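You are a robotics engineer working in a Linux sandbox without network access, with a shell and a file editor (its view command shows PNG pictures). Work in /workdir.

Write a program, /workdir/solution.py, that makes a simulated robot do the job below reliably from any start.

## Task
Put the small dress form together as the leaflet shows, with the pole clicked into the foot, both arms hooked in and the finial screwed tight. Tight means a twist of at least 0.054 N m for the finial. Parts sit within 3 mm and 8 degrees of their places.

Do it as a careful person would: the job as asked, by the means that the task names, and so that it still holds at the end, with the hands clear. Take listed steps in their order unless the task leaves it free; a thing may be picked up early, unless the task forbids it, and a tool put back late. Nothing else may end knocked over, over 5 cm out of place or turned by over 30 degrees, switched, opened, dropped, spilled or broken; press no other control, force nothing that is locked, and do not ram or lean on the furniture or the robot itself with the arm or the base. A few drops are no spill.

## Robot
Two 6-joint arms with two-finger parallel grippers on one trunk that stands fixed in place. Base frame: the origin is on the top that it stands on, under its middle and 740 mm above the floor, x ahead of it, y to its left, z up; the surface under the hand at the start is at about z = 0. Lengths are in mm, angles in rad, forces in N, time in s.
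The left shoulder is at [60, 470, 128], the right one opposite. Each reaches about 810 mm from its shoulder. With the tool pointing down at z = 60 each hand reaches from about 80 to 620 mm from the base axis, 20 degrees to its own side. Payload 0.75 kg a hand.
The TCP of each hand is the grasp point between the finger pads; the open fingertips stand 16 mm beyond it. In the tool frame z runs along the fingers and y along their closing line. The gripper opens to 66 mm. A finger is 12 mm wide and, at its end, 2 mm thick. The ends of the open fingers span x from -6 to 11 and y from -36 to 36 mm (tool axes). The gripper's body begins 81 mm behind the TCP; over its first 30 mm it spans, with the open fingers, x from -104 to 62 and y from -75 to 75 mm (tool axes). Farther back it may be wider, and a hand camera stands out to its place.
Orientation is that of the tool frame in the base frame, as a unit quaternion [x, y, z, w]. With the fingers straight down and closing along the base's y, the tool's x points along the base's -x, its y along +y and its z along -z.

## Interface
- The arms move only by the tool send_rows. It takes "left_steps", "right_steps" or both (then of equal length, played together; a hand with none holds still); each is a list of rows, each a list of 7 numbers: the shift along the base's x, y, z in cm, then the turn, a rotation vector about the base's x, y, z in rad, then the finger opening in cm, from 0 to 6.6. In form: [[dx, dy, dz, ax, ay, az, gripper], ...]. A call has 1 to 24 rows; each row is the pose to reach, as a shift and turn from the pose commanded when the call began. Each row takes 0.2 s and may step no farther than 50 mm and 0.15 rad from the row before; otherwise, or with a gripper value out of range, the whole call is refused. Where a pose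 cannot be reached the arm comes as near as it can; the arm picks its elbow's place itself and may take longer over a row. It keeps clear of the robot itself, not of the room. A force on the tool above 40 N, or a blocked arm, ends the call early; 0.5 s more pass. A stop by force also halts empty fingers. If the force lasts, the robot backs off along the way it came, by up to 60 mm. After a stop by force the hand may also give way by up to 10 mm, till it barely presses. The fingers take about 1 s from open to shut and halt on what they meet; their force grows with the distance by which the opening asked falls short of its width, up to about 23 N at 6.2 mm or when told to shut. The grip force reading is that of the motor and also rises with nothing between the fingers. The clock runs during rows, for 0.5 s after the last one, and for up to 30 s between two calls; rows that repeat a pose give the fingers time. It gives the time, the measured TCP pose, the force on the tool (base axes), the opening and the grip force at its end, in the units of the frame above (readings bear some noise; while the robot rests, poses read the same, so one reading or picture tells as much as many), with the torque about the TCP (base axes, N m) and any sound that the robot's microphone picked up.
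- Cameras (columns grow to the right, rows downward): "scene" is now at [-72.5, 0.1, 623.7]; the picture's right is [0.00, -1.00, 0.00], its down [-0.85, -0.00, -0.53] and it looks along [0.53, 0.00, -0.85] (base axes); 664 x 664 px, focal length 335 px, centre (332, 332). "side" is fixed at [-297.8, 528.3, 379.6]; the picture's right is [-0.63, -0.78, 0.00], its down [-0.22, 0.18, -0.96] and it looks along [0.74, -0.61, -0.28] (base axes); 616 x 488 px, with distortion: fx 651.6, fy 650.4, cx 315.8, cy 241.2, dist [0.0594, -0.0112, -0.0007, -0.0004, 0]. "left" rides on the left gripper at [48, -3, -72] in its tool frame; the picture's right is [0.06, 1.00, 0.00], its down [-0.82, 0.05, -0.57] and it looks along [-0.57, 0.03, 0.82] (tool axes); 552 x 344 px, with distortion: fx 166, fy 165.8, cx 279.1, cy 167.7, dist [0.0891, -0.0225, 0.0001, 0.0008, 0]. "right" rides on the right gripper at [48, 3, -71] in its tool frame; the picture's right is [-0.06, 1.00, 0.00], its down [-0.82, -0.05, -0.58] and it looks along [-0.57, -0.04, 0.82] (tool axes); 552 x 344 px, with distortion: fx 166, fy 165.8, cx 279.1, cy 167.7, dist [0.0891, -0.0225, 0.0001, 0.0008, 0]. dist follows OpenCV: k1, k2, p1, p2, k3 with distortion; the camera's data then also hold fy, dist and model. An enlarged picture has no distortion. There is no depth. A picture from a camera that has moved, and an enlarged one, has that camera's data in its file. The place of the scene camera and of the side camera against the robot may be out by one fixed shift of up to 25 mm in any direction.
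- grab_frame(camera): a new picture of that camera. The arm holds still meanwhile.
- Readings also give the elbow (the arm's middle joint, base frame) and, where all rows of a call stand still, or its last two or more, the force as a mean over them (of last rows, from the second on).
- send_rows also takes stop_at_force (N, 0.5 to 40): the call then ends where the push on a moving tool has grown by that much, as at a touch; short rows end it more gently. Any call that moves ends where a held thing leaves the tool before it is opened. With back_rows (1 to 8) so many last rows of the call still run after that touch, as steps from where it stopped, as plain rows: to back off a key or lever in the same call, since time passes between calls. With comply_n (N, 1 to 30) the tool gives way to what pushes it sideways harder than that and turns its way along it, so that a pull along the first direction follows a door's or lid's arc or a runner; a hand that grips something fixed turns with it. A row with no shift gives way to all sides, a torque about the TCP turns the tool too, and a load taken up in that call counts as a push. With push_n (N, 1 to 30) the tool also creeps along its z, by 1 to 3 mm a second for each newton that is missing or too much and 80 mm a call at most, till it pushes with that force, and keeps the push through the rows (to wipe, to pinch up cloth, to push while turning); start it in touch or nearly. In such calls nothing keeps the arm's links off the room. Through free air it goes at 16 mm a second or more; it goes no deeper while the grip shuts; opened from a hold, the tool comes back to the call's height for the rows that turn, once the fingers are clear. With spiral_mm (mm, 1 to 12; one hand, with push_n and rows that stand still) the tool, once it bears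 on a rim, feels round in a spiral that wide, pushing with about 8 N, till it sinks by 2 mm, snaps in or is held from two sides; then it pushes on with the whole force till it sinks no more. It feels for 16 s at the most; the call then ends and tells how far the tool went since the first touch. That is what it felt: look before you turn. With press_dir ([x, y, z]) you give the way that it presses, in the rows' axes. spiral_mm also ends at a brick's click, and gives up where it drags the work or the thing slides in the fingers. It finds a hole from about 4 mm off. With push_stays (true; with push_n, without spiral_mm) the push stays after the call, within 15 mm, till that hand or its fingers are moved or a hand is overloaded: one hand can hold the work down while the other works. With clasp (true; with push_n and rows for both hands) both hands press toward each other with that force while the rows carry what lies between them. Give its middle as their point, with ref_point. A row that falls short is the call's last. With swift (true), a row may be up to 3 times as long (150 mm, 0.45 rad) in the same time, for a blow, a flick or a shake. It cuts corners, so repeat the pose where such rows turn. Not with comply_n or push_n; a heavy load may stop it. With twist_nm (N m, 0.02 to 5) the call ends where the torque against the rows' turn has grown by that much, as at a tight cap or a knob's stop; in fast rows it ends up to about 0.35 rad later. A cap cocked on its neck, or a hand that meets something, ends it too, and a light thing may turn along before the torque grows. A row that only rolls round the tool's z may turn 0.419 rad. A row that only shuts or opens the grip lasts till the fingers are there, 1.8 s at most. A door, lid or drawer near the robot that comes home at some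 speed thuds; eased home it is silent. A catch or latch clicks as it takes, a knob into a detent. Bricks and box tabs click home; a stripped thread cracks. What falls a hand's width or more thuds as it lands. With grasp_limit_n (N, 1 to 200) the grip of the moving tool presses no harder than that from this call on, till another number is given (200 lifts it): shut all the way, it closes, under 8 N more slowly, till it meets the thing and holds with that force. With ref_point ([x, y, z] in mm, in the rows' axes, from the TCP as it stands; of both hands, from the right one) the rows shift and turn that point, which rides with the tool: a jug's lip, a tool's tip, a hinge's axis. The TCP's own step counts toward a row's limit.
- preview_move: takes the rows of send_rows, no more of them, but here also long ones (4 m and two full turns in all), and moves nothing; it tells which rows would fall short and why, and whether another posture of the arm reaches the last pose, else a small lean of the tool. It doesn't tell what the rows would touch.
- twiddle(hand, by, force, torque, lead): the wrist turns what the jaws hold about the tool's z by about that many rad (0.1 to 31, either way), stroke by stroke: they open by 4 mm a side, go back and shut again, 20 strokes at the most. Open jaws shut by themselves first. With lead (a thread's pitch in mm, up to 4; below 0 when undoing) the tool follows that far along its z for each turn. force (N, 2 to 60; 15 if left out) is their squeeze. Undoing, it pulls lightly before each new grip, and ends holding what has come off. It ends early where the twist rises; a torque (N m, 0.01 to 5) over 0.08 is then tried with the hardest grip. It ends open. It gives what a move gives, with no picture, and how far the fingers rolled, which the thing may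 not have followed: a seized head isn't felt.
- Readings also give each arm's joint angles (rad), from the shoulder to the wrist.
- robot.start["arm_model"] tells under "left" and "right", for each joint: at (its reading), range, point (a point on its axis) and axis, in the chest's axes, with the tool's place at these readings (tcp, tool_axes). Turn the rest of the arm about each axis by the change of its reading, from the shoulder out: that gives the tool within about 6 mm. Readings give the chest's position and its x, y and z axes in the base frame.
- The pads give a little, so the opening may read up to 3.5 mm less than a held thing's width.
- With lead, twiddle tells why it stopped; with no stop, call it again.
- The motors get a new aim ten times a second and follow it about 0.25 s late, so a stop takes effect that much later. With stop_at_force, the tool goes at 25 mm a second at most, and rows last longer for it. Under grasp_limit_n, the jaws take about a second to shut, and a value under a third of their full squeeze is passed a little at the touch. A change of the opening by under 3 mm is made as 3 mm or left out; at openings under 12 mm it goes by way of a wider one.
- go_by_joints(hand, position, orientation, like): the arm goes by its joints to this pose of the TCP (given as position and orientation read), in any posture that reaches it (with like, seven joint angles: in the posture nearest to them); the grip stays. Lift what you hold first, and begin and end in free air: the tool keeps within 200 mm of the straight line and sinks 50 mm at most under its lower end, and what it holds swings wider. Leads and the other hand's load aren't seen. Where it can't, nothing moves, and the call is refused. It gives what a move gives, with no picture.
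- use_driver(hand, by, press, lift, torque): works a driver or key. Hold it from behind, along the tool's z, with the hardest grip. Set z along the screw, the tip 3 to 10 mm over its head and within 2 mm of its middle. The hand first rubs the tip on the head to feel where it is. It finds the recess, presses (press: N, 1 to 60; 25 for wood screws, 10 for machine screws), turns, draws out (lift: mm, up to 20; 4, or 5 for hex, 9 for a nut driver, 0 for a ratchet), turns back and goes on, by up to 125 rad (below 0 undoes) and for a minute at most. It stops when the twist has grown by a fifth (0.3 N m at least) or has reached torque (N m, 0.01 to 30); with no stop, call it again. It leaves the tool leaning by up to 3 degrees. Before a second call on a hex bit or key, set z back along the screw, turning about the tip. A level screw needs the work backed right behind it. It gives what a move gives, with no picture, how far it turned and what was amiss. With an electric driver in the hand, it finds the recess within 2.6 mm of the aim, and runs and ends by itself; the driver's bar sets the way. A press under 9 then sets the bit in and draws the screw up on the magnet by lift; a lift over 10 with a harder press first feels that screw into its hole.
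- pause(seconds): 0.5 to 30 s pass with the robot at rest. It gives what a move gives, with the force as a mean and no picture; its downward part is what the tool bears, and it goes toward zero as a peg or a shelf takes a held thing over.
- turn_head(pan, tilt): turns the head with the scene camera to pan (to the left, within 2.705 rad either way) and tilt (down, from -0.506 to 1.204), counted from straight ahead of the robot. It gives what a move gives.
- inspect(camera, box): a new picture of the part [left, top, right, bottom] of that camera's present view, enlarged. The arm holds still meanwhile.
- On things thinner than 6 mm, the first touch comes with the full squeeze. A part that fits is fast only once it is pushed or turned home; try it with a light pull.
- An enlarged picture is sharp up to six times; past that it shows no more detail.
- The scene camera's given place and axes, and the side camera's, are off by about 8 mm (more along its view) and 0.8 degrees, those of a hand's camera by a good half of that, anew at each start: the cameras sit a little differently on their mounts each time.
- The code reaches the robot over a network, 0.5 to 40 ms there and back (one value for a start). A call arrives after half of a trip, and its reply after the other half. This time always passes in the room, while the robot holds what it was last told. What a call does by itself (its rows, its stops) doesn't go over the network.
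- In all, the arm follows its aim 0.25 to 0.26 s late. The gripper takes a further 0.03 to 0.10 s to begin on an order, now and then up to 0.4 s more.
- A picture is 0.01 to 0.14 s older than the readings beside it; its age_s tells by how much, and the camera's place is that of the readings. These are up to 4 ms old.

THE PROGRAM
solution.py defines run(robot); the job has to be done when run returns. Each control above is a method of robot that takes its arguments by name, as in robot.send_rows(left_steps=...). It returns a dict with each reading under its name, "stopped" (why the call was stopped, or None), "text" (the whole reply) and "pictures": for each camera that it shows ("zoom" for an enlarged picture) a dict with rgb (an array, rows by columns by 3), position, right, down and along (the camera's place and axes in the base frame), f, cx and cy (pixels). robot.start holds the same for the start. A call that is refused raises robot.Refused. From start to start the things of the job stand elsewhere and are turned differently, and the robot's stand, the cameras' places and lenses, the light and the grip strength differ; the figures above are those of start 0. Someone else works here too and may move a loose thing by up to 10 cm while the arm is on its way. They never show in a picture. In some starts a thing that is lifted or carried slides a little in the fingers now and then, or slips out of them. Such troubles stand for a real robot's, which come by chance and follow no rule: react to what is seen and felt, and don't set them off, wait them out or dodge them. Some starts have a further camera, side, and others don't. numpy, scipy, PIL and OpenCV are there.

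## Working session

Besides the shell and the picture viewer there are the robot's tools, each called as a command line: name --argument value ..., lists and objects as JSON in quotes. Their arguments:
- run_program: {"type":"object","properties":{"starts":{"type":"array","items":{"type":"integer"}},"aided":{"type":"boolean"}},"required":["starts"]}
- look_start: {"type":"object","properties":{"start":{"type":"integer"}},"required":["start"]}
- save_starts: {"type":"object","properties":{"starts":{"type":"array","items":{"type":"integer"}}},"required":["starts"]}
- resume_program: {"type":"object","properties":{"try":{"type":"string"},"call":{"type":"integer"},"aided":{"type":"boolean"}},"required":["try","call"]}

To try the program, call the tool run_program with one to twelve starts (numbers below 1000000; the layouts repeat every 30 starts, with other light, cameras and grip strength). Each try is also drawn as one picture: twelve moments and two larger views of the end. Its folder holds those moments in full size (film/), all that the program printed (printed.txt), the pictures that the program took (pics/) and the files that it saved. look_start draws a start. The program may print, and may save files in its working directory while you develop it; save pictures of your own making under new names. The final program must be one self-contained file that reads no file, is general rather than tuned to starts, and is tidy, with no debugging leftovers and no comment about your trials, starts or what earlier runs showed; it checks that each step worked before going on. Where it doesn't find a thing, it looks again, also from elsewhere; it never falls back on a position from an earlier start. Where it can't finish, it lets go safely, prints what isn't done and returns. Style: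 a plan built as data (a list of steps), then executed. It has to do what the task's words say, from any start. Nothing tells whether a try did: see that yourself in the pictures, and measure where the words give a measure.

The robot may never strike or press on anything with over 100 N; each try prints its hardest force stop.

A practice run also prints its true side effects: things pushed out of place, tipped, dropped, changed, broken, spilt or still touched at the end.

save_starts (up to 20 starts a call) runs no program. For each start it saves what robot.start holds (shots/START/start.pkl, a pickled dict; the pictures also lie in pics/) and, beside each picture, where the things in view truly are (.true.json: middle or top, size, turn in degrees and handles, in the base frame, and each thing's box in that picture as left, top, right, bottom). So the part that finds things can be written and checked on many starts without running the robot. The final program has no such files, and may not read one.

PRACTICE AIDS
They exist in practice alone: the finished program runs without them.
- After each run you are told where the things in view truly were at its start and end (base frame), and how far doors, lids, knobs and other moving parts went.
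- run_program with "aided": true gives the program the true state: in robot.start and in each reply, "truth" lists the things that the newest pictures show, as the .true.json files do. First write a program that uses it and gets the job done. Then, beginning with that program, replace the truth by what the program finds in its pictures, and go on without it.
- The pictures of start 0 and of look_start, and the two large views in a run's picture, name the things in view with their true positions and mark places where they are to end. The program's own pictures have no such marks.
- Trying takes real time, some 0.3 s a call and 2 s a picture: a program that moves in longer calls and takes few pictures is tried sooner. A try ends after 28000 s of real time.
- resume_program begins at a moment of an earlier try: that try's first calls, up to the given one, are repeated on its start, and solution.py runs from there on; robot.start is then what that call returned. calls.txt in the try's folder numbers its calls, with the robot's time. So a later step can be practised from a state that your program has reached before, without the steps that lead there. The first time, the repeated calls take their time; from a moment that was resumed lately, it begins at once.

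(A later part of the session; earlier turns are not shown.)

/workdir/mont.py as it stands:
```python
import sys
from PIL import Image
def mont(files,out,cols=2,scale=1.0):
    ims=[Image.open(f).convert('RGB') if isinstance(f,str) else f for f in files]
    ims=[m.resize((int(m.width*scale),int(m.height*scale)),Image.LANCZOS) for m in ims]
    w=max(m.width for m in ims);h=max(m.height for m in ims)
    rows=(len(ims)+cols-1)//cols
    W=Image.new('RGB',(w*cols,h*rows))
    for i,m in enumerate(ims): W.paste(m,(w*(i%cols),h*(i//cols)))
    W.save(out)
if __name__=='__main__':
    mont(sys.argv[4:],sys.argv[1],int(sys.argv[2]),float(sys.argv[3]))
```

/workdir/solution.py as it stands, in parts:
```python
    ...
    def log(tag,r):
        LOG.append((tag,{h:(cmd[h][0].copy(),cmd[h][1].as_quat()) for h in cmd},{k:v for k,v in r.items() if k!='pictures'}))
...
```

```bash
cd /workdir; cat > kin.py <<'E'
import numpy as np
from scipy.spatial.transform import Rotation as Rot
IDX=[0,1,3,4,5,6]
class Kin:
    def __init__(s,m,chest):
        s.q0=np.array(m['at'])[IDX]; s.pt=np.array(m['point'])[IDX]+chest; ax=np.array(m['axis'])[IDX]; s.ax=ax/np.linalg.norm(ax,axis=1)[:,None]
        s.tcp=np.array(m['tcp'])+chest; s.R0=Rot.from_matrix(np.array(m['tool_axes']).T).as_matrix(); s.rng=np.array(m['range'])[IDX]
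    def fk(s,q):
        R=np.eye(3);t=np.zeros(3);P=[];A=[]
        for i in range(6):
            P.append(R@s.pt[i]+t);A.append(R@s.ax[i])
            Ri=Rot.from_rotvec(s.ax[i]*(q[i]-s.q0[i])).as_matrix()
            t=t+R@(s.pt[i]-Ri@s.pt[i]);R=R@Ri
        p=R@s.tcp+t;P=np.array(P);A=np.array(A)
        J=np.vstack([np.cross(A,p-P).T,A.T])
        return p,R@s.R0,J
    def ik(s,p,R,q):
        q=np.array(q,float)
        for _ in range(50):
            p0,R0,J=s.fk(q)
            e=np.r_[(p-p0)/200,Rot.from_matrix(R@R0.T).as_rotvec()]
            if np.linalg.norm(e)<1e-7:break
            J=J.copy();J[:3]/=200
            d=np.linalg.solve(J.T@J+1e-6*np.eye(6),J.T@e); q+=d*min(1,.3/np.abs(d).max())
        return q
E
python3 - <<'E'
import pickle,numpy as np
from kin import *
np.set_printoptions(precision=1,suppress=True,linewidth=200)
L=pickle.load(open('runs/005_start0/log.pkl','rb'))
st=L[0][2]
K={h:Kin(st['arm_model'][h],np.array([0,0,128.])) for h in('left','right')}
for n,(tag,cmd,r) in enumerate(L[:102]):
    h='left'
    if tag.startswith('step') and n%2: continue
    q=np.array(r[h+'_joint angles'])[IDX]
    p=np.array(r[h+'_position']);R=Rot.from_quat(r[h+'_orientation']).as_matrix()
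    qc=K[h].ik(cmd[h][0],Rot.from_quat(cmd[h][1]).as_matrix(),q)
    pf,Rf,J=K[h].fk(q)
    tau=J.T@np.r_[np.array(r[h+'_contact_force'])/1000,r[h+'_torque']]
    print(tag,r['clock'],cmd[h][0],p-cmd[h][0],'dq',(qc-q)*1000,'tau',np.round(tau*10,1))
E
```

```text
start 0.0 [359.4 215.  226. ] [0. 0. 0.] dq [ 0.7 -1.9  3.4 -0.2 -2.8 -0.2] tau [-2.1  0.9  0.3 -0.8 -0.6  0.2]
mv 1.4 [300. 300. 320.] [ 4.5 -5.7 -4. ] dq [ -6.9 -32.9  19.2   0.4  -7.   -7.6] tau [ 2.7 22.2 12.5  1.  -9.7  0.8]
mv 3.1 [300. 300. 320.] [ 4.1 -5.1 -3. ] dq [ -6.9 -30.9  21.2   0.4  -9.   -7.6] tau [ 2.4 20.7 13.5  1.  -8.3  0.7]
step0 4.6 [304. 300. 320.] [ 1.6 -3.5 -1.7] dq [ -5.7 -18.1  14.1   0.4 -10.7  -6.4] tau [ 5.1 15.4 17.6  2.3  1.2  0.4]
step0 6.0 [308. 300. 320.] [ 0.3 -1.5  1.8] dq [ -5.3  -7.2  14.8   0.4 -10.2  -6. ] tau [ 2.4 11.3 29.1  1.2  8.3  0.9]
step0 7.4 [312. 300. 320.] [-0.8 -1.1  4.9] dq [ -5.7  -0.3  19.2   0.4 -10.7  -6.4] tau [ 5.2  5.2 35.   2.3 16.5  0.7]
step0 8.9 [316. 300. 320.] [-2.1  0.3  4. ] dq [-2.   3.8  8.4  0.4 -9.9 -2.7] tau [ 1.9 11.1 38.5  0.6 18.5  0.4]
step0 10.3 [312. 300. 320.] [ 2.7 -0.4  3.7] dq [  5.3 -10.3  24.2   0.4 -10.7   4.6] tau [ -5.7  -9.4 -25.2  -4.2 -10.8   0.1]
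step0 11.7 [308. 300. 320.] [ 4.6 -1.7  1.6] dq [  3.7 -21.2  26.8  -1.6 -11.2   3. ] tau [ -1.9  -4.6 -33.1  -1.8 -19.6  -0.1]
step0 13.1 [304. 300. 320.] [ 5.4 -2.7 -1.1] dq [  2.3 -27.1  26.1  -1.6 -11.7   1.6] tau [ -3.2  -0.4 -40.   -2.9 -26.   -0.1]
step0 14.5 [300. 300. 320.] [ 5.5 -2.5 -1.2] dq [  3.1 -26.9  25.2  -1.6 -11.    2.4] tau [ -4.5   0.6 -41.5  -3.6 -25.8   0.1]
step0 15.9 [296. 300. 320.] [ 4.4 -1.7 -1. ] dq [  4.1 -22.6  20.1  -1.6 -11.2   3.3] tau [ -2.7   0.9 -37.   -2.  -23.3   0.2]
step0 17.3 [292. 300. 320.] [ 4.6 -2.  -0.6] dq [  4.2 -24.2  21.8  -1.6 -11.3   3.5] tau [ -4.5   3.3 -38.6  -2.9 -26.9   0.2]
step0 18.7 [288. 300. 320.] [ 3.9 -1.6 -0.3] dq [  3.5 -20.7  20.2  -1.6 -11.2   2.8] tau [ -2.9  -3.5 -39.3  -2.1 -22.1  -0.1]
step0 20.1 [284. 300. 320.] [ 5.4 -2.   0. ] dq [  7.  -24.1  25.5  -1.6 -11.    6.3] tau [ -5.9  -2.  -38.4  -4.  -23.7  -0.1]
step0 21.5 [288. 300. 320.] [ 1.5 -1.7  0.1] dq [ -0.5 -13.7  15.2  -1.6 -11.2  -1.2] tau [ 4.3  9.6  2.4  2.6 -3.6  0.4]
step0 22.9 [292. 300. 320.] [-0.7  0.1  1.4] dq [ -1.8  -3.2   7.8  -1.6 -11.3  -2.5] tau [ 3.4 12.1 32.4  2.4 15.2  0.7]
step0 24.3 [296. 300. 320.] [-1.5  0.6  3.8] dq [ -0.9   2.4  11.1  -1.6 -11.2  -1.7] tau [ 3.7  7.3 39.6  2.3 21.9  0.7]
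step0 25.7 [300. 300. 320.] [-1.9  0.2  3.3] dq [ -1.9   2.1   9.2  -1.6 -11.   -2.6] tau [ 4.5  9.6 39.6  2.5 22.4  0.5]
step1 27.1 [300. 304. 320.] [-0.5 -2.   3.5] dq [ -6.1  -5.5  16.9  -1.6 -11.1  -6.8] tau [ 4.   6.  17.9  2.2  7.5  0.7]
step1 28.6 [300. 308. 320.] [ 1.6 -2.8  3.3] dq [ -5.4 -12.9  24.4  -1.6 -11.2  -6.1] tau [  0.6  -6.8 -23.2   0.1 -11.2   0.5]
step1 30.0 [300. 312. 320.] [ 2.9 -3.6  1.6] dq [ -4.  -20.1  24.7  -1.6 -11.2  -4.7] tau [  3.7  -4.1 -31.6   2.4 -17.7   1. ]
step1 31.4 [300. 316. 320.] [ 3.8 -3.9 -0.5] dq [ -3.7 -25.2  22.7  -1.6 -11.2  -6.4] tau [  2.   -0.  -40.    0.7 -24.8   0.7]
step1 32.8 [300. 312. 320.] [ 3.2 -0.8 -0.3] dq [  4.  -18.1  15.7  -1.6 -11.2   3.3] tau [-4.3 12.5 13.6 -3.8 -0.1 -0.4]
step1 34.2 [300. 308. 320.] [ 1.8  0.8 -0.1] dq [  7.6  -8.9  10.4  -1.6 -11.2   6.9] tau [-2.8 11.  20.2 -2.6  8.  -0.3]
step1 35.6 [300. 304. 320.] [0.4 1.8 1.3] dq [  5.9  -3.5   7.9  -1.6 -11.1   5.2] tau [-3.7 11.3 32.6 -2.9 14.9 -0.2]
step1 37.0 [300. 300. 320.] [-0.7  2.5  3.8] dq [  7.1   4.1   9.2  -1.6 -11.    6.4] tau [-4.3  7.7 36.6 -3.4 20.6 -0.7]
step1 38.4 [300. 296. 320.] [0.2 2.2 3.9] dq [  7.1   2.7  11.3  -1.6 -10.8   6.4] tau [-4.2  5.7 36.  -3.  20.  -0.1]
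step1 39.8 [300. 292. 320.] [-0.6  1.5  2.7] dq [  4.    2.6   9.2  -1.6 -10.5   2.3] tau [-2.2  6.9 39.3 -1.3 24.7 -0.1]
step1 41.2 [300. 288. 320.] [-0.4  1.8  2.7] dq [  4.6   1.5   7.9  -1.6 -10.2   3.9] tau [-3.6  5.3 38.4 -2.4 25.4 -0.5]
step1 42.6 [300. 284. 320.] [-0.5  2.1  3.1] dq [ 5.1  2.6  7.4 -1.6 -9.7  5.4] tau [-7.4  7.7 38.2 -4.7 22.6 -0.4]
step1 44.0 [300. 288. 320.] [ 0.  -1.4  3.2] dq [ -2.4  -5.5  15.9  -1.6 -10.2  -3.1] tau [ 3.2 -0.6 -3.6  2.4 -2.5  0.9]
step1 45.4 [300. 292. 320.] [ 1.6 -3.1  3. ] dq [ -4.  -13.4  24.2  -1.6 -10.5  -4.7] tau [  3.7  -5.6 -23.9   2.7 -12.3   0.5]
step1 46.8 [300. 296. 320.] [ 3.4 -3.3  0.9] dq [ -0.9 -19.3  24.3  -1.6 -10.8  -3.6] tau [  4.2  -2.6 -35.5   2.9 -23.2   0.4]
step1 48.2 [300. 300. 320.] [ 4.8 -3.8 -0.3] dq [  0.1 -26.9  26.2  -1.6 -11.   -0.6] tau [ -0.3  -1.2 -39.1  -0.6 -26.5   0.6]
step2 49.6 [300. 300. 324.] [ 3.7 -2.8 -3.9] dq [  0.1 -21.9  10.1  -1.6  -3.9  -0.6] tau [ 2.5 18.9 17.   1.2 -5.4  0.2]
step2 51.0 [300. 300. 328.] [ 2.6 -2.  -2.6] dq [  0.1 -17.6   9.7  -1.6  -4.8  -0.6] tau [-2.1 18.3 19.1 -0.9 -3.1  0.9]
step2 52.5 [300. 300. 332.] [ 2.2 -1.7 -0.7] dq [  0.1 -13.2  11.   -1.6  -4.6  -0.6] tau [ 0.8 13.5 26.5  0.2  4.7 -0. ]
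step2 53.9 [300. 300. 336.] [ 0.9 -0.7  0.2] dq [ 0.1 -8.5 10.  -1.6 -6.2 -0.6] tau [-4.  14.5 27.6 -3.1  5.2 -0.1]
step2 55.3 [300. 300. 332.] [ 1.3 -1.   3.4] dq [  0.1 -13.2  25.   -1.6 -17.6  -0.6] tau [  0.3  -7.5 -29.1   0.2 -11.    0.3]
step2 56.7 [300. 300. 328.] [ 2.1 -1.8  2.3] dq [  0.1 -17.6  24.7  -1.6 -15.8  -0.6] tau [  1.6  -3.  -30.4   0.7 -14.1  -0.3]
step2 58.1 [300. 300. 324.] [ 2.9 -2.2  0.9] dq [  0.1 -21.9  24.1  -1.6 -15.9  -0.6] tau [ -5.   -4.1 -35.3  -3.2 -16.4  -0.1]
step2 59.5 [300. 300. 320.] [ 3.7 -2.7 -1.8] dq [  0.1 -23.9  19.2  -1.6 -11.   -0.6] tau [  1.4  -0.9 -38.3   0.9 -20.5   0.3]
step2 60.9 [300. 300. 316.] [ 4.2 -3.  -1.4] dq [  0.1 -27.8  23.   -1.6 -13.   -0.6] tau [ -0.4   1.3 -37.3  -0.2 -21.6   0.2]
step2 62.3 [300. 300. 312.] [ 3.7 -2.9 -1.1] dq [  0.1 -24.4  21.5  -1.6 -13.9  -0.6] tau [  0.4  -1.6 -41.3   0.1 -22.    0.2]
step2 63.7 [300. 300. 308.] [ 3.2 -2.5 -1.4] dq [  0.1 -23.8  19.8  -1.6 -13.7  -0.6] tau [  0.9   1.8 -38.9   0.5 -22.3   0.2]
step2 65.1 [300. 300. 304.] [ 3.  -2.3 -0.3] dq [  0.1 -24.1  22.8  -1.6 -17.5  -0.6] tau [ -1.4   2.2 -35.8  -1.2 -20.7   0.1]
step2 66.5 [300. 300. 308.] [ 2.9 -2.4 -3.6] dq [  0.1 -20.8   7.8  -1.6  -3.7  -0.6] tau [ 1.7 21.1 21.6  0.9 -3.7 -0. ]
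step2 67.9 [300. 300. 312.] [ 2.4 -1.8 -3. ] dq [  0.1 -17.4   5.5  -1.6  -3.9  -0.6] tau [ 2.3 15.8 20.5  1.5 -1.7 -0. ]
step2 69.3 [300. 300. 316.] [ 2.1 -1.4 -0.9] dq [  0.1 -11.8   9.   -1.6  -6.   -0.6] tau [-2.2 15.3 27.6 -1.5  4.  -0. ]
step2 70.7 [300. 300. 320.] [ 1.3 -1.2  1. ] dq [ 0.1 -7.9 12.2 -1.6 -7.  -0.6] tau [ 2.5 12.1 26.6  1.4  5.4  0.1]
pause 73.2 [300. 300. 320.] [ 1.2 -1.   1.5] dq [ 2.1 -7.9 14.2 -1.6 -7.  -0.6] tau [-0.7  9.4 22.7 -0.4  5.2  0.5]
pause 75.7 [300. 300. 320.] [ 1.3 -1.   2. ] dq [ 2.1 -7.9 16.2 -1.6 -9.  -0.6] tau [ 1.7  8.  17.3  1.4  3.5  0.3]
pause 78.3 [300. 300. 320.] [ 1.4 -0.9  2.1] dq [ 2.1 -7.9 16.2 -1.6 -9.  -0.6] tau [-0.9  4.  12.5 -0.6  3.   0.1]
```

```bash
cd /workdir; python3 - <<'E'
import pickle,numpy as np
from kin import *
np.set_printoptions(precision=1,suppress=True,linewidth=200)
L=pickle.load(open('runs/005_start0/log.pkl','rb'))
st=L[0][2]
K={h:Kin(st['arm_model'][h],np.array([0,0,128.])) for h in('left','right')}
prev=None
for n,(tag,cmd,r) in enumerate(L[2:28]):
    h='left'
    q=np.array(r[h+'_joint angles'])[IDX]
    p=np.array(r[h+'_position']);R=Rot.from_quat(r[h+'_orientation']).as_matrix()
    qc=K[h].ik(cmd[h][0],Rot.from_quat(cmd[h][1]).as_matrix(),q)
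    pf,Rf,J=K[h].fk(q)
    print(tag,p,pf-p,(qc*1000).round(0).astype(int),(q*1000).round(0).astype(int))
i=0;qp={}
for n,(tag,cmd,r) in enumerate(L[102:150]):
    h=['left','right'][n//2%2]
    q=np.array(r[h+'_joint angles'])[IDX]
    p=np.array(r[h+'_position']);R=Rot.from_quat(r[h+'_orientation']).as_matrix()
    qc=K[h].ik(cmd[h][0],Rot.from_quat(cmd[h][1]).as_matrix(),q)
    pf,Rf,J=K[h].fk(q)
    if h=='left': print(tag,p-cmd[h][0],pf-p,'moved',np.round((q-qp.get(h,q))*100).astype(int),'dq',np.round((qc-q)*1000).astype(int))
    qp[h]=q
E
```

```text
mv [304.1 294.9 317. ] [ 0.1 -0.3 -0.1] [ 616 -174 1454    0 1862  615] [ 623 -143 1433    0 1871  623]
step0 [305.2 296.  318.3] [-0.1 -0.2 -0.3] [ 612 -169 1449    0 1862  611] [ 618 -143 1429    0 1873  618]
step0 [305.6 296.5 318.3] [-0.1  0.5  0.3] [ 608 -163 1443    0 1862  608] [ 614 -145 1429    0 1873  614]
step0 [306.8 298.1 319.2] [-0.2 -0.1  0.3] [ 605 -158 1437    0 1863  604] [ 609 -145 1426    0 1873  609]
step0 [308.3 298.5 321.8] [-0.3 -0.3  0.3] [ 601 -152 1432    0 1863  600] [ 606 -145 1417    0 1873  606]
step0 [309.6 298.5 324.1] [-0.3  0.2 -0. ] [ 597 -147 1426    0 1863  596] [ 602 -145 1410    0 1873  602]
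step0 [311.2 298.9 324.9] [-0.1 -0.3  0.5] [ 593 -141 1420    0 1863  593] [ 599 -141 1401    0 1874  599]
step0 [313.1 300.  324.5] [ 0.1 -0.2 -0.3] [ 590 -136 1414    0 1864  589] [ 592 -136 1400    0 1874  592]
step0 [313.9 300.3 324. ] [ 0.3  0.3 -0.4] [ 586 -130 1408    0 1864  585] [ 588 -134 1400    0 1874  588]
step0 [314.9 299.6 324.2] [ 0.3  0.3 -0.1] [ 590 -136 1414    0 1864  589] [ 588 -131 1395    0 1874  588]
step0 [314.7 299.6 323.7] [0.4 0.4 0.1] [ 593 -141 1420    0 1863  593] [ 588 -131 1396    0 1874  588]
step0 [313.8 299.  322.8] [ 0.2  0.2 -0.1] [ 597 -147 1426    0 1863  596] [ 592 -131 1400    0 1874  592]
step0 [312.6 298.3 321.6] [-0.1 -0.4 -0.4] [ 601 -152 1432    0 1863  600] [ 597 -131 1405    2 1874  597]
step0 [311.4 298.1 319.4] [ 0.1 -0.2 -0.2] [ 605 -158 1437    0 1863  604] [ 599 -131 1412    2 1874  600]
step0 [309.4 297.3 318.9] [-0.4 -0.3  0.4] [ 608 -163 1443    0 1862  608] [ 606 -136 1417    2 1874  606]
step0 [306.9 298.  318.7] [ 0.2 -0.   0.2] [ 612 -169 1449    0 1862  611] [ 607 -143 1426    2 1873  609]
step0 [305.5 297.5 318.8] [-0.4 -0.4  0.4] [ 616 -174 1454    0 1862  615] [ 613 -147 1429    2 1873  613]
step0 [302.8 297.9 319. ] [ 0.1 -0.3  0.3] [ 620 -179 1460    0 1862  619] [ 616 -154 1436    2 1873  616]
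step0 [300.4 298.3 319. ] [-0.3 -0.1  0.1] [ 624 -185 1465    0 1862  623] [ 620 -162 1445    2 1873  620]
step0 [298.9 297.5 319.2] [-0.2 -0.2 -0. ] [ 628 -190 1470    0 1862  627] [ 625 -164 1447    2 1873  625]
step0 [296.6 298.  319.4] [-0.1 -0.1 -0.2] [ 632 -195 1476    0 1862  631] [ 628 -171 1454    2 1873  628]
step0 [294.2 298.2 320.1] [ 0.  -0.2 -0.3] [ 636 -200 1481    0 1862  636] [ 632 -178 1459    2 1873  632]
step0 [291.9 298.4 319.7] [-0.2 -0.3  0.2] [ 640 -206 1486    0 1862  640] [ 637 -185 1466    2 1873  637]
step0 [291.1 298.1 320.3] [-0.4  0.1 -0.1] [ 645 -211 1491    0 1862  644] [ 639 -188 1468    2 1873  639]
step0 [289.4 298.  320. ] [-0.1  0.1  0.5] [ 649 -216 1496    0 1862  648] [ 642 -192 1471    2 1873  642]
step0 [289.3 298.  320. ] [-0.2  0.3 -0.1] [ 645 -211 1491    0 1862  644] [ 642 -192 1473    2 1873  642]
rand [1.4 1.  2.8] [-0.3 -0.   0.4] moved [0 0 0 0 0 0] dq [  9  -6  19  -9 -16   4]
pause [1.5 0.5 3.2] [-0.1 -0.   0.8] moved [0 0 0 0 0 0] dq [  9  -6  21  -9 -14   7]
rand [-5.6 -2.6  4.9] [-0.  -0.3 -0.2] moved [-26  50 -75  12  46   4] dq [-14  34 -42   1  33   2]
pause [-5.  -2.9  4.9] [-0.2 -0.1  0.1] moved [ 0  1 -1  0  1  0] dq [-12  27 -28  -3  26   2]
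rand [-1.8 -4.4 -5.7] [ 0.  -0.1  0.4] moved [ -20  -45   75   12  -31 -140] dq [ -1 -20   6 -23 -17  -6]
pause [-1.7 -3.6 -6. ] [-0.  -0.3 -0.4] moved [ 0  0  0  0  0 -1] dq [  2 -20   2 -26 -17   5]
rand [-2.9 -1.9 -0.2] [-0.1  0.   0.1] moved [ 28 -42  47 -27 -37 128] dq [-8  2 -2 -6  0  7]
pause [-3.  -1.8 -0.4] [ 0.1 -0.2  0.4] moved [0 0 0 0 0 0] dq [-8  2 -2 -6  1  7]
rand [-7.5  2.1  0.8] [-0.1  0.2  0.2] moved [ -9  26 -23  11   0 -26] dq [ -7  33 -35  -6  17   7]
pause [-6.3  1.   1.2] [-0.6 -0.1 -0.4] moved [0 1 0 0 0 0] dq [ -7  28 -30  -8  17   7]
rand [-4.5  1.   1.1] [ 0.2 -0.1 -0.1] moved [  4  28 -35  -8  17  36] dq [ -5  27 -36  -4  25   8]
pause [-4.5  0.9  1.3] [-0.4 -0.1 -0.3] moved [0 0 0 0 0 0] dq [ -7  27 -36  -2  23   8]
rand [ 0.9 -4.9 -0.5] [-0.3  0.2  0. ] moved [ -1 -40  46  15  -4 -59] dq [  0 -11   8 -13   5   8]
pause [ 0.1 -4.1 -0.7] [ 0.  -0.1 -0.5] moved [0 0 0 0 0 0] dq [  0 -10   5 -13   4  10]
rand [-4.6 -2.8  1.2] [-0.1  0.1 -0.2] moved [-18 -47  54  -8 -80  17] dq [ -7   7   1 -20  -7  27]
pause [-4.7 -2.7  1. ] [-0. -0.  0.] moved [0 0 0 0 0 0] dq [ -7   7   1 -20  -7  27]
rand [-6.5  2.7  2.1] [ 0.4  0.2 -0.4] moved [ 12  31 -36 -14  49  32] dq [ -5  34 -28  -2  17  14]
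pause [-6.   1.9  2.7] [0.3 0.2 0.7] moved [ 0  0 -1  0  0  0] dq [ -6  30 -19  -2  12  12]
rand [-5.2 -3.9  2.3] [-0.1  0.3 -0. ] moved [ 67 -20  24 -76  14  86] dq [-39   1  -2  21 -12   2]
pause [-5.3 -3.7  2.1] [-0.   0.1  0.2] moved [0 0 0 0 0 0] dq [-39   1  -2  21 -12   2]
rand [-7.   1.4  1.7] [-0.1 -0.1 -0.2] moved [ -94   41  -46  104   12 -156] dq [  7  31 -29 -23  12  14]
pause [-6.5  1.3  1.8] [-0.1 -0.4  0.3] moved [ 0  0 -1  0  0  0] dq [  8  28 -24 -25   9  17]
rand [-2.9  0.4  0.5] [-0.1 -0.2  0.1] moved [ 34  54 -83  -9  48  55] dq [  0  29 -45 -12  30   5]
pause [-3.1  0.1  0.2] [ 0.3 -0.1 -0. ] moved [0 0 0 0 0 0] dq [  0  28 -45 -12  30   5]
```

```bash
cd /workdir
cat > dev.py <<'E'
import numpy as np, pickle, time, cv2
from scipy.spatial.transform import Rotation as Rot
D=Rot.from_quat([0,1,0,0])
def ori(az,tilt,roll=0):
    "fingers lean by tilt (deg) toward azimuth az (deg); camera beneath"
    return Rot.from_euler('z',az,degrees=True)*Rot.from_euler('y',-tilt,degrees=True)*D*Rot.from_euler('z',roll,degrees=True)
class Dev:
    def __init__(s,robot):
        s.r=robot;s.last=robot.start;s.LOG=[]
        s.cmd={h:[np.array(robot.start[h+'_position']),Rot.from_quat(robot.start[h+'_orientation'])] for h in('left','right')}
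        s.g={h:6.6 for h in s.cmd}
        s.cam={c:p for c,p in robot.start['pictures'].items()}
        s.log('start',robot.start)
    def log(s,tag,r,**k):
        s.LOG.append(dict(tag=tag,cmd={h:(s.cmd[h][0].copy(),s.cmd[h][1].as_quat()) for h in s.cmd},r=r,last={k:v for k,v in s.last.items() if k!='pictures'},**k))
    def mv(s,h,p=None,R=None,g=None,step=40,hold=0,tag='mv',**kw):
        cmd=s.cmd
        if g is not None: s.g[h]=g
        p=cmd[h][0] if p is None else np.array(p,float); R=cmd[h][1] if R is None else R
        d=p-cmd[h][0]; w=(R*cmd[h][1].inv()).as_rotvec()
        n=int(max(1,np.ceil(np.linalg.norm(d)/step),np.ceil(np.linalg.norm(w)/.14)))
        if n+hold>24:
            s.mv(h,cmd[h][0]+d/2,Rot.from_rotvec(w/2)*cmd[h][1],step=step,tag=tag,**kw); return s.mv(h,p,R,step=step,hold=hold,tag=tag,**kw)
        rows=[[*(d*i/n/10),*(w*i/n),s.g[h]] for i in range(1,n+1)]
        rows+=[rows[-1]]*hold
        r=s.r.send_rows(**{h+'_steps':rows},**kw)
        cmd[h]=[p,R]; s.last=r
        if r['stopped']: print(tag,r['stopped'])
        s.log(tag,r); return r
    def pos(s,h): return np.array(s.last[h+'_position'])
    def rot(s,h): return Rot.from_quat(s.last[h+'_orientation'])
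    def pic(s,c,tag='pic'):
        r=s.r.grab_frame(camera=c); p=r['pictures'][c]; s.cam[c]=p; s.log(tag,r,pic=p,camera=c); return p
    def zoom(s,c,X,size,tag='zoom'):
        p=s.cam[c]; d=np.array(X)-p['position']; z=d@p['along']
        xy=np.array([d@p['right'],d@p['down']])/z
        if 'dist' in p:
            r2=xy@xy; xy=xy*(1+p['dist'][0]*r2+p['dist'][1]*r2*r2)
        u,v=p['f']*xy+[p['cx'],p['cy']]
        H,W=p['rgb'].shape[:2]; h=max(size/z*p['f']/2,H/12); w=h*W/H
        u=np.clip(u,w,W-w);v=np.clip(v,h,H-h)
        return s.box(c,[u-w,v-h,u+w,v+h],tag)
    def box(s,c,b,tag='zoom'):
        r=s.r.inspect(camera=c,box=[float(x) for x in b]); q=r['pictures']['zoom']; s.log(tag,r,pic=q,camera=c,box=b); return q
    def save(s): pickle.dump(s.LOG,open('log.pkl','wb'))
E
cat > solution.py <<'E'
import sys; sys.path.insert(0,'/workdir')
from dev import *
def run(robot):
    d=Dev(robot); T={}
    for t in robot.start['truth']: T[t['name']+('2' if t['name'] in T else '')]=np.array(t['centre'])
    d.mv('left',[260,330,310],D); d.mv('right',[260,-330,310],D)
    d.pic('scene')
    for n,X in T.items():
        if n not in('leaflet','brown project board'): d.zoom('scene',X,150,tag='sc '+n)
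    d.zoom('scene',[485,95,230],100,tag='sc poletop')
    d.zoom('scene',[485,95,30],100,tag='sc holder')
    for h,names,az in (('left',['hip block','shoulder block','neck plate','finial'],-30),('right',['wooden stem','waist block','chest block','neck block','dress form foot','padded arm'],45)):
        for n in names:
            X=T[n]
            for tilt,dist,z in ((0,20,80),(35,45,50)):
                R=ori(az,tilt); u=np.array([np.cos(np.radians(az)),np.sin(np.radians(az)),0])
                p=X-u*dist; p[2]=X[2]+z
                d.mv(h,p,R); d.pic(h,tag=f'{h} {n} {tilt}'); d.zoom(h,X,110 if 'block' in n or 'foot' in n or 'arm' in n else 60,tag=f'z {h} {n} {tilt}')
            d.mv(h,d.cmd[h][0]+[0,0,50])
        d.mv(h,[260,330*(1 if h=='left' else -1),250],D)
    d.save()
E
```

```text
(no output)
```

run_program --starts '[0]' --aided true

```text
start 0: the program ran to its end; ended at 50 s after 89 calls; force stops 1, the hardest at 40 N; side effects: none; picture: runs/006_start0/film.png
truly, at the start (base frame, mm): wooden stem middle [264.0, -187.0, 24.0], turned -42.0 degrees; hip block middle [299.0, 101.0, 28.0], turned -6.0 degrees; waist block middle [415.0, -185.0, 23.0], turned -173.0 degrees; chest block middle [374.0, -325.0, 26.0], turned -173.0 degrees; shoulder block middle [427.0, 264.0, 23.0], turned -36.0 degrees; neck block middle [147.0, -103.0, 11.0], turned -35.0 degrees; neck plate middle [258.0, 272.0, 14.0], turned -148.0 degrees; padded arm middle [280.0, -42.0, 17.0], turned 0.0 degrees; padded arm middle [466.0, -38.0, 17.0], turned -180.0 degrees; square pole middle [485.0, 95.0, 123.0], turned -90.0 degrees; finial middle [418.0, 115.0, 22.0], turned -101.0 degrees; dress form foot middle [380.0, -40.0, 32.0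], turned -90.0 degrees; brown project board middle [470.0, -40.0, 19.0], turned -90.0 degrees; leaflet middle [634.0, -40.0, 142.0], turned -90.0 degrees
truly, at the end (base frame, mm): wooden stem middle [269.0, -188.0, 24.0], turned -42.0 degrees; hip block middle [307.0, 99.0, 28.0], turned -7.0 degrees; waist block middle [420.0, -188.0, 23.0], turned -174.0 degrees; chest block middle [377.0, -328.0, 26.0], turned -174.0 degrees; shoulder block middle [436.0, 261.0, 23.0], turned -36.0 degrees; neck block middle [147.0, -103.0, 11.0], turned -35.0 degrees; neck plate middle [267.0, 271.0, 14.0], turned -149.0 degrees; padded arm middle [287.0, -44.0, 17.0], turned -1.0 degrees; padded arm middle [472.0, -42.0, 17.0], turned 179.0 degrees; square pole middle [497.0, 87.0, 123.0], turned -91.0 degrees; finial middle [426.0, 112.0, 22.0], turned -101.0 degrees; dress form foot middle [387.0, -43.0, 32.0], turned -91.0 degrees; brown project board middle [477.0, -44.0, 19.0], turned -91.0 degrees
mv stopped in row 1 (left hand): the force on the tool passed its limit at 40 N (the readings are from after the stop); the commanded pose is now the measured one
```

```bash
cd /workdir; python3 - <<'E'
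import pickle,numpy as np
from PIL import Image
from mont import mont
L=pickle.load(open('runs/006_start0/log.pkl','rb'))
for i,e in enumerate(L):
    if e['r'].get('stopped'): print(i,L[i-1]['tag'],L[i-2]['tag'],e['cmd']['left'][0],e['r']['left_position'],L[i-1]['last']['left_position'],e['r']['left_contact_force'])
P=[Image.fromarray(e['pic']['rgb']) for e in L if e['tag'].startswith('z ')]
mont(P,'m1.png',4,0.85)
P=[Image.fromarray(e['pic']['rgb']) for e in L if e['tag'].startswith('left')]
mont(P,'m2.png',3,1)
E
```

```text
42 z left finial 0 left finial 0 [379.02885683 137.5         72.        ] [393.0, 127.6, 111.4] [393.0, 128.7, 110.9] [1.4, -2.2, 3.2]
```

View /workdir/m1.png

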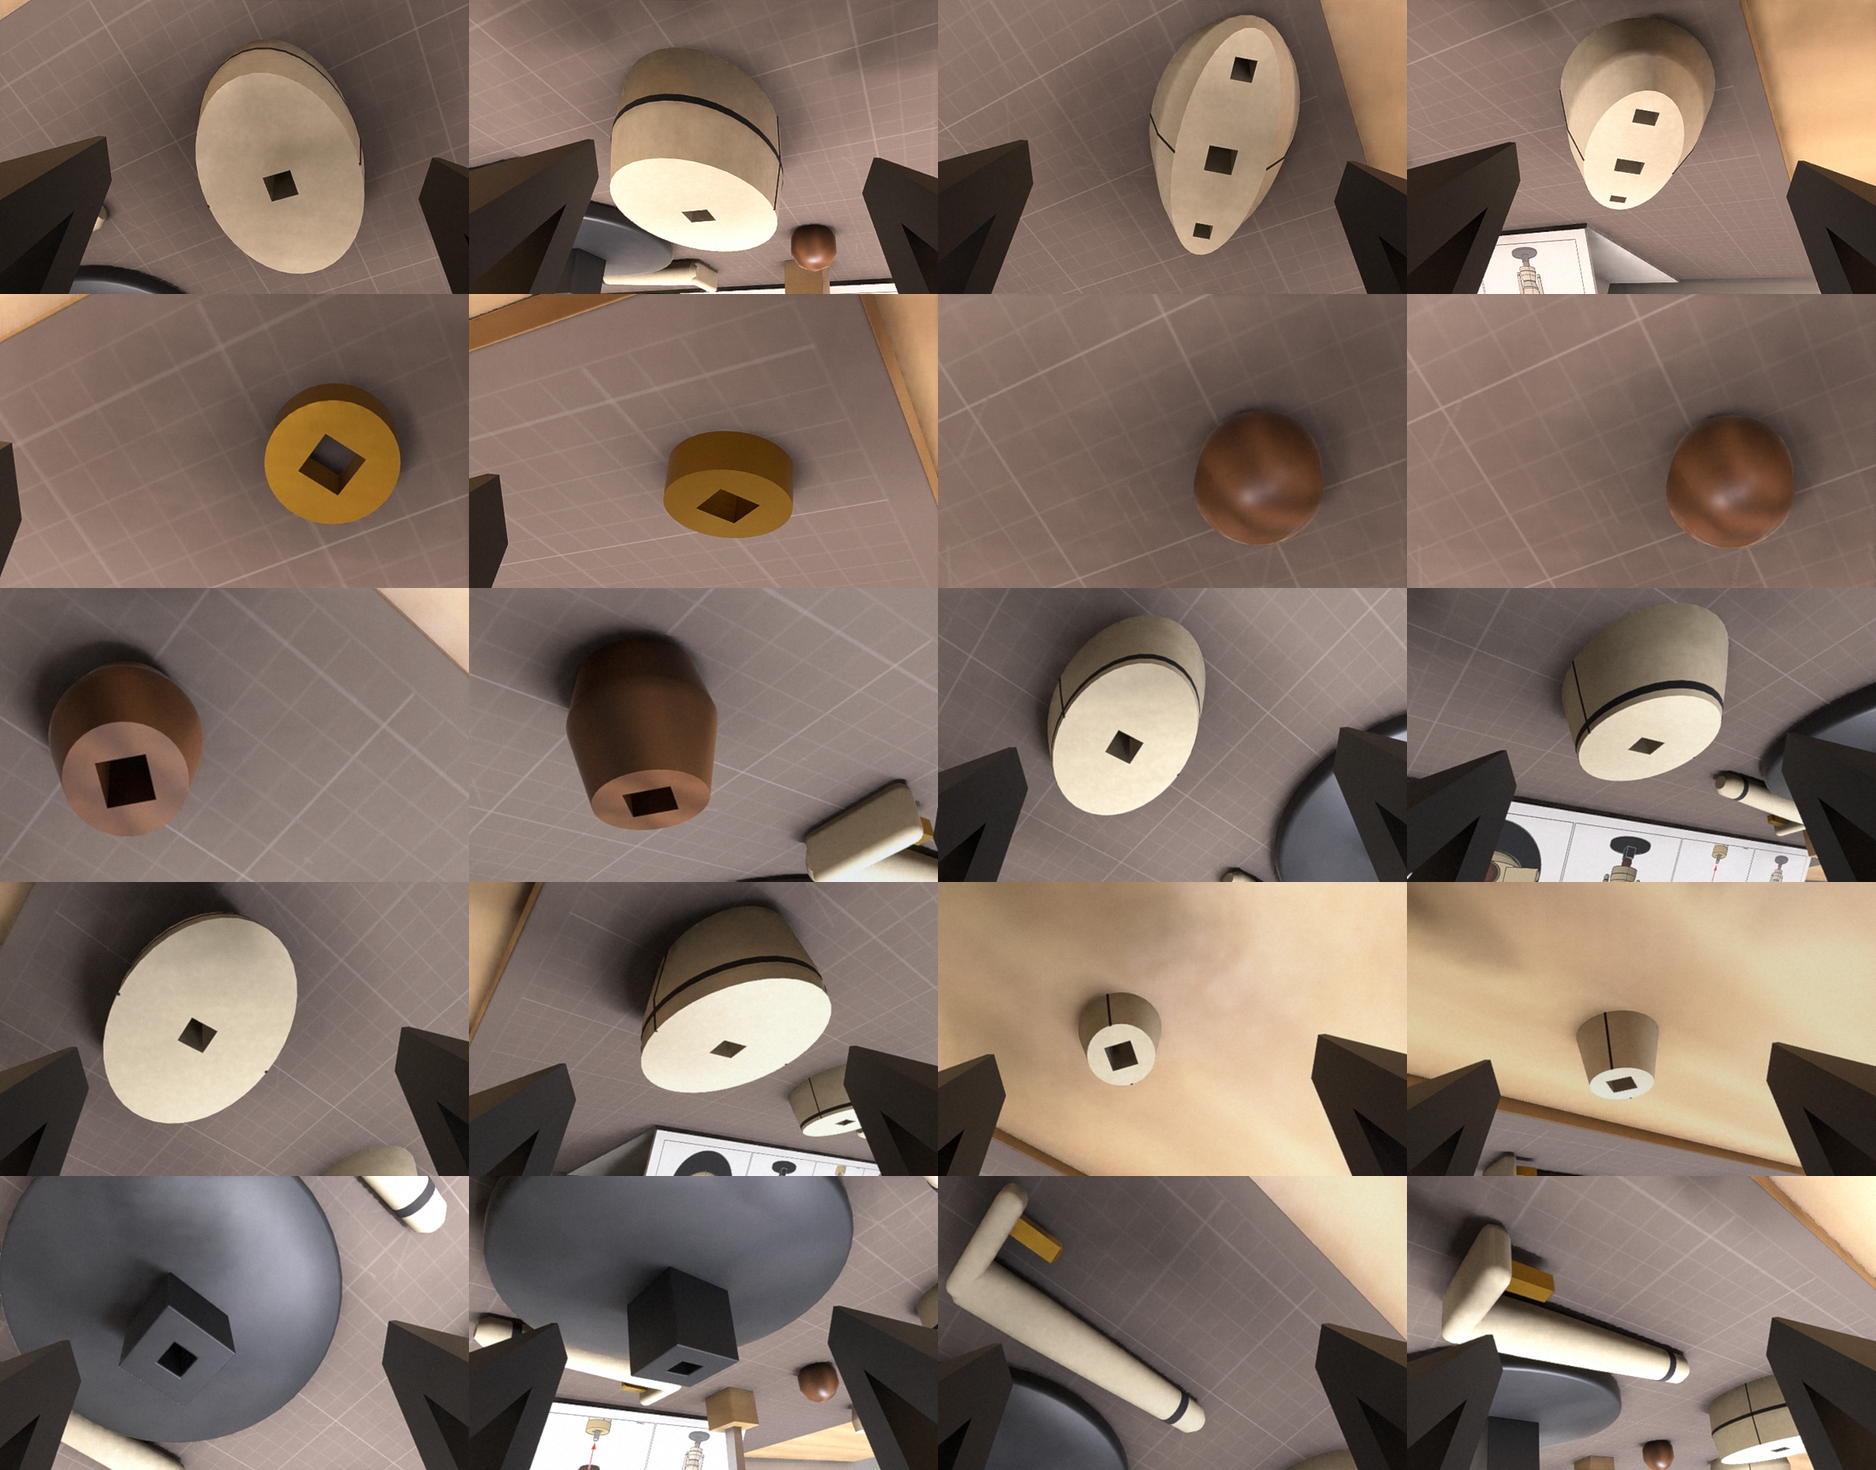

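View /workdir/m2.png

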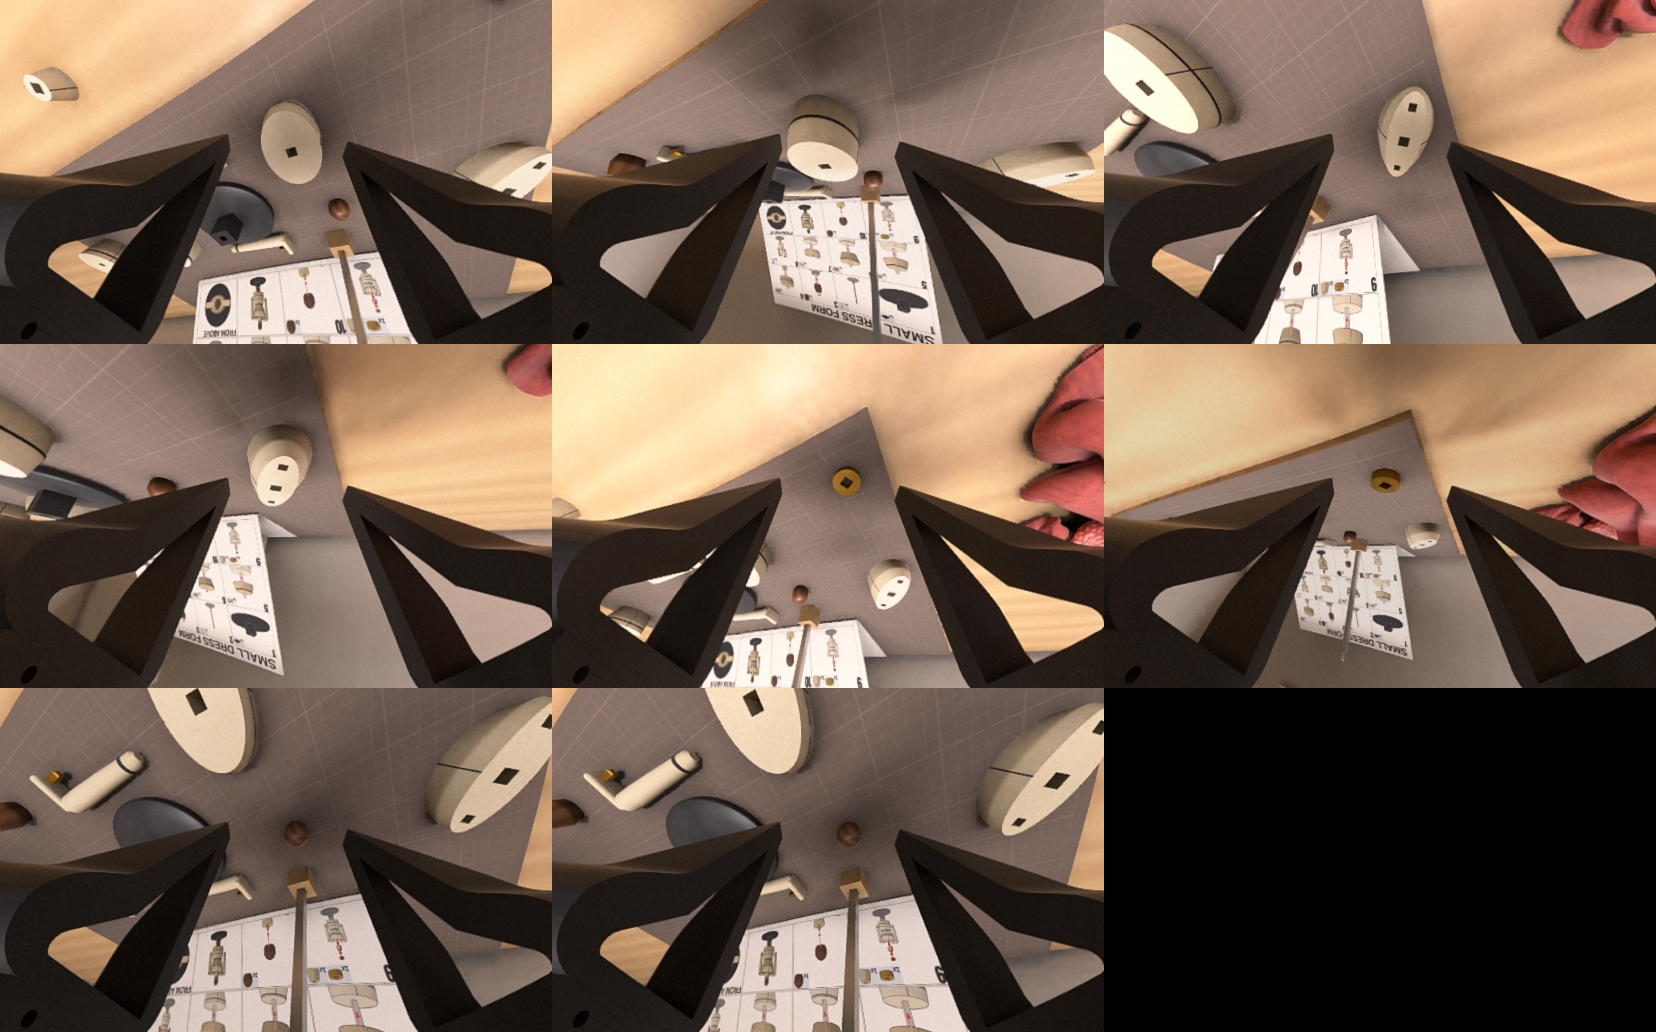

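```bash
cd /workdir
python3 - <<'E'
import pickle,numpy as np,cv2
from PIL import Image
from mont import mont
L=pickle.load(open('runs/006_start0/log.pkl','rb'))
def proj(p,X):
    d=X-p['position']; z=d@p['along']
    return np.stack([p['f']*(d@p['right'])/z+p['cx'],p['f']*(d@p['down'])/z+p['cy']],-1)
L3=pickle.load(open('runs/006_start0/log.pkl','rb'))
import json
p=json.load(open('runs/003_start0/pics/009_zoom.json')); p={k:np.array(v) for k,v in p.items()}; im=np.array(Image.open('runs/003_start0/pics/009_zoom.png').convert('RGB'))
xs=np.arange(580,180,-.5);ys=np.arange(0,-400,-.5)
X=np.stack(list(np.meshgrid(xs,ys,indexing='ij'))+[np.full((len(xs),len(ys)),9.)],-1)
uv=proj(p,X).astype(np.float32)
g=cv2.remap(im,uv[...,0],uv[...,1],cv2.INTER_CUBIC).astype(np.float32).mean(2)
h=np.clip((g-cv2.medianBlur(g.astype(np.uint8),11))*12+100,0,255).astype(np.uint8)
A=[Image.fromarray(h)]
P=[Image.fromarray(e['pic']['rgb']) for e in L if e['tag'] in('sc poletop','sc holder','sc padded arm')]
mont(A+P,'m1.png',2,0.9)
E
```

```text
(no output)
```

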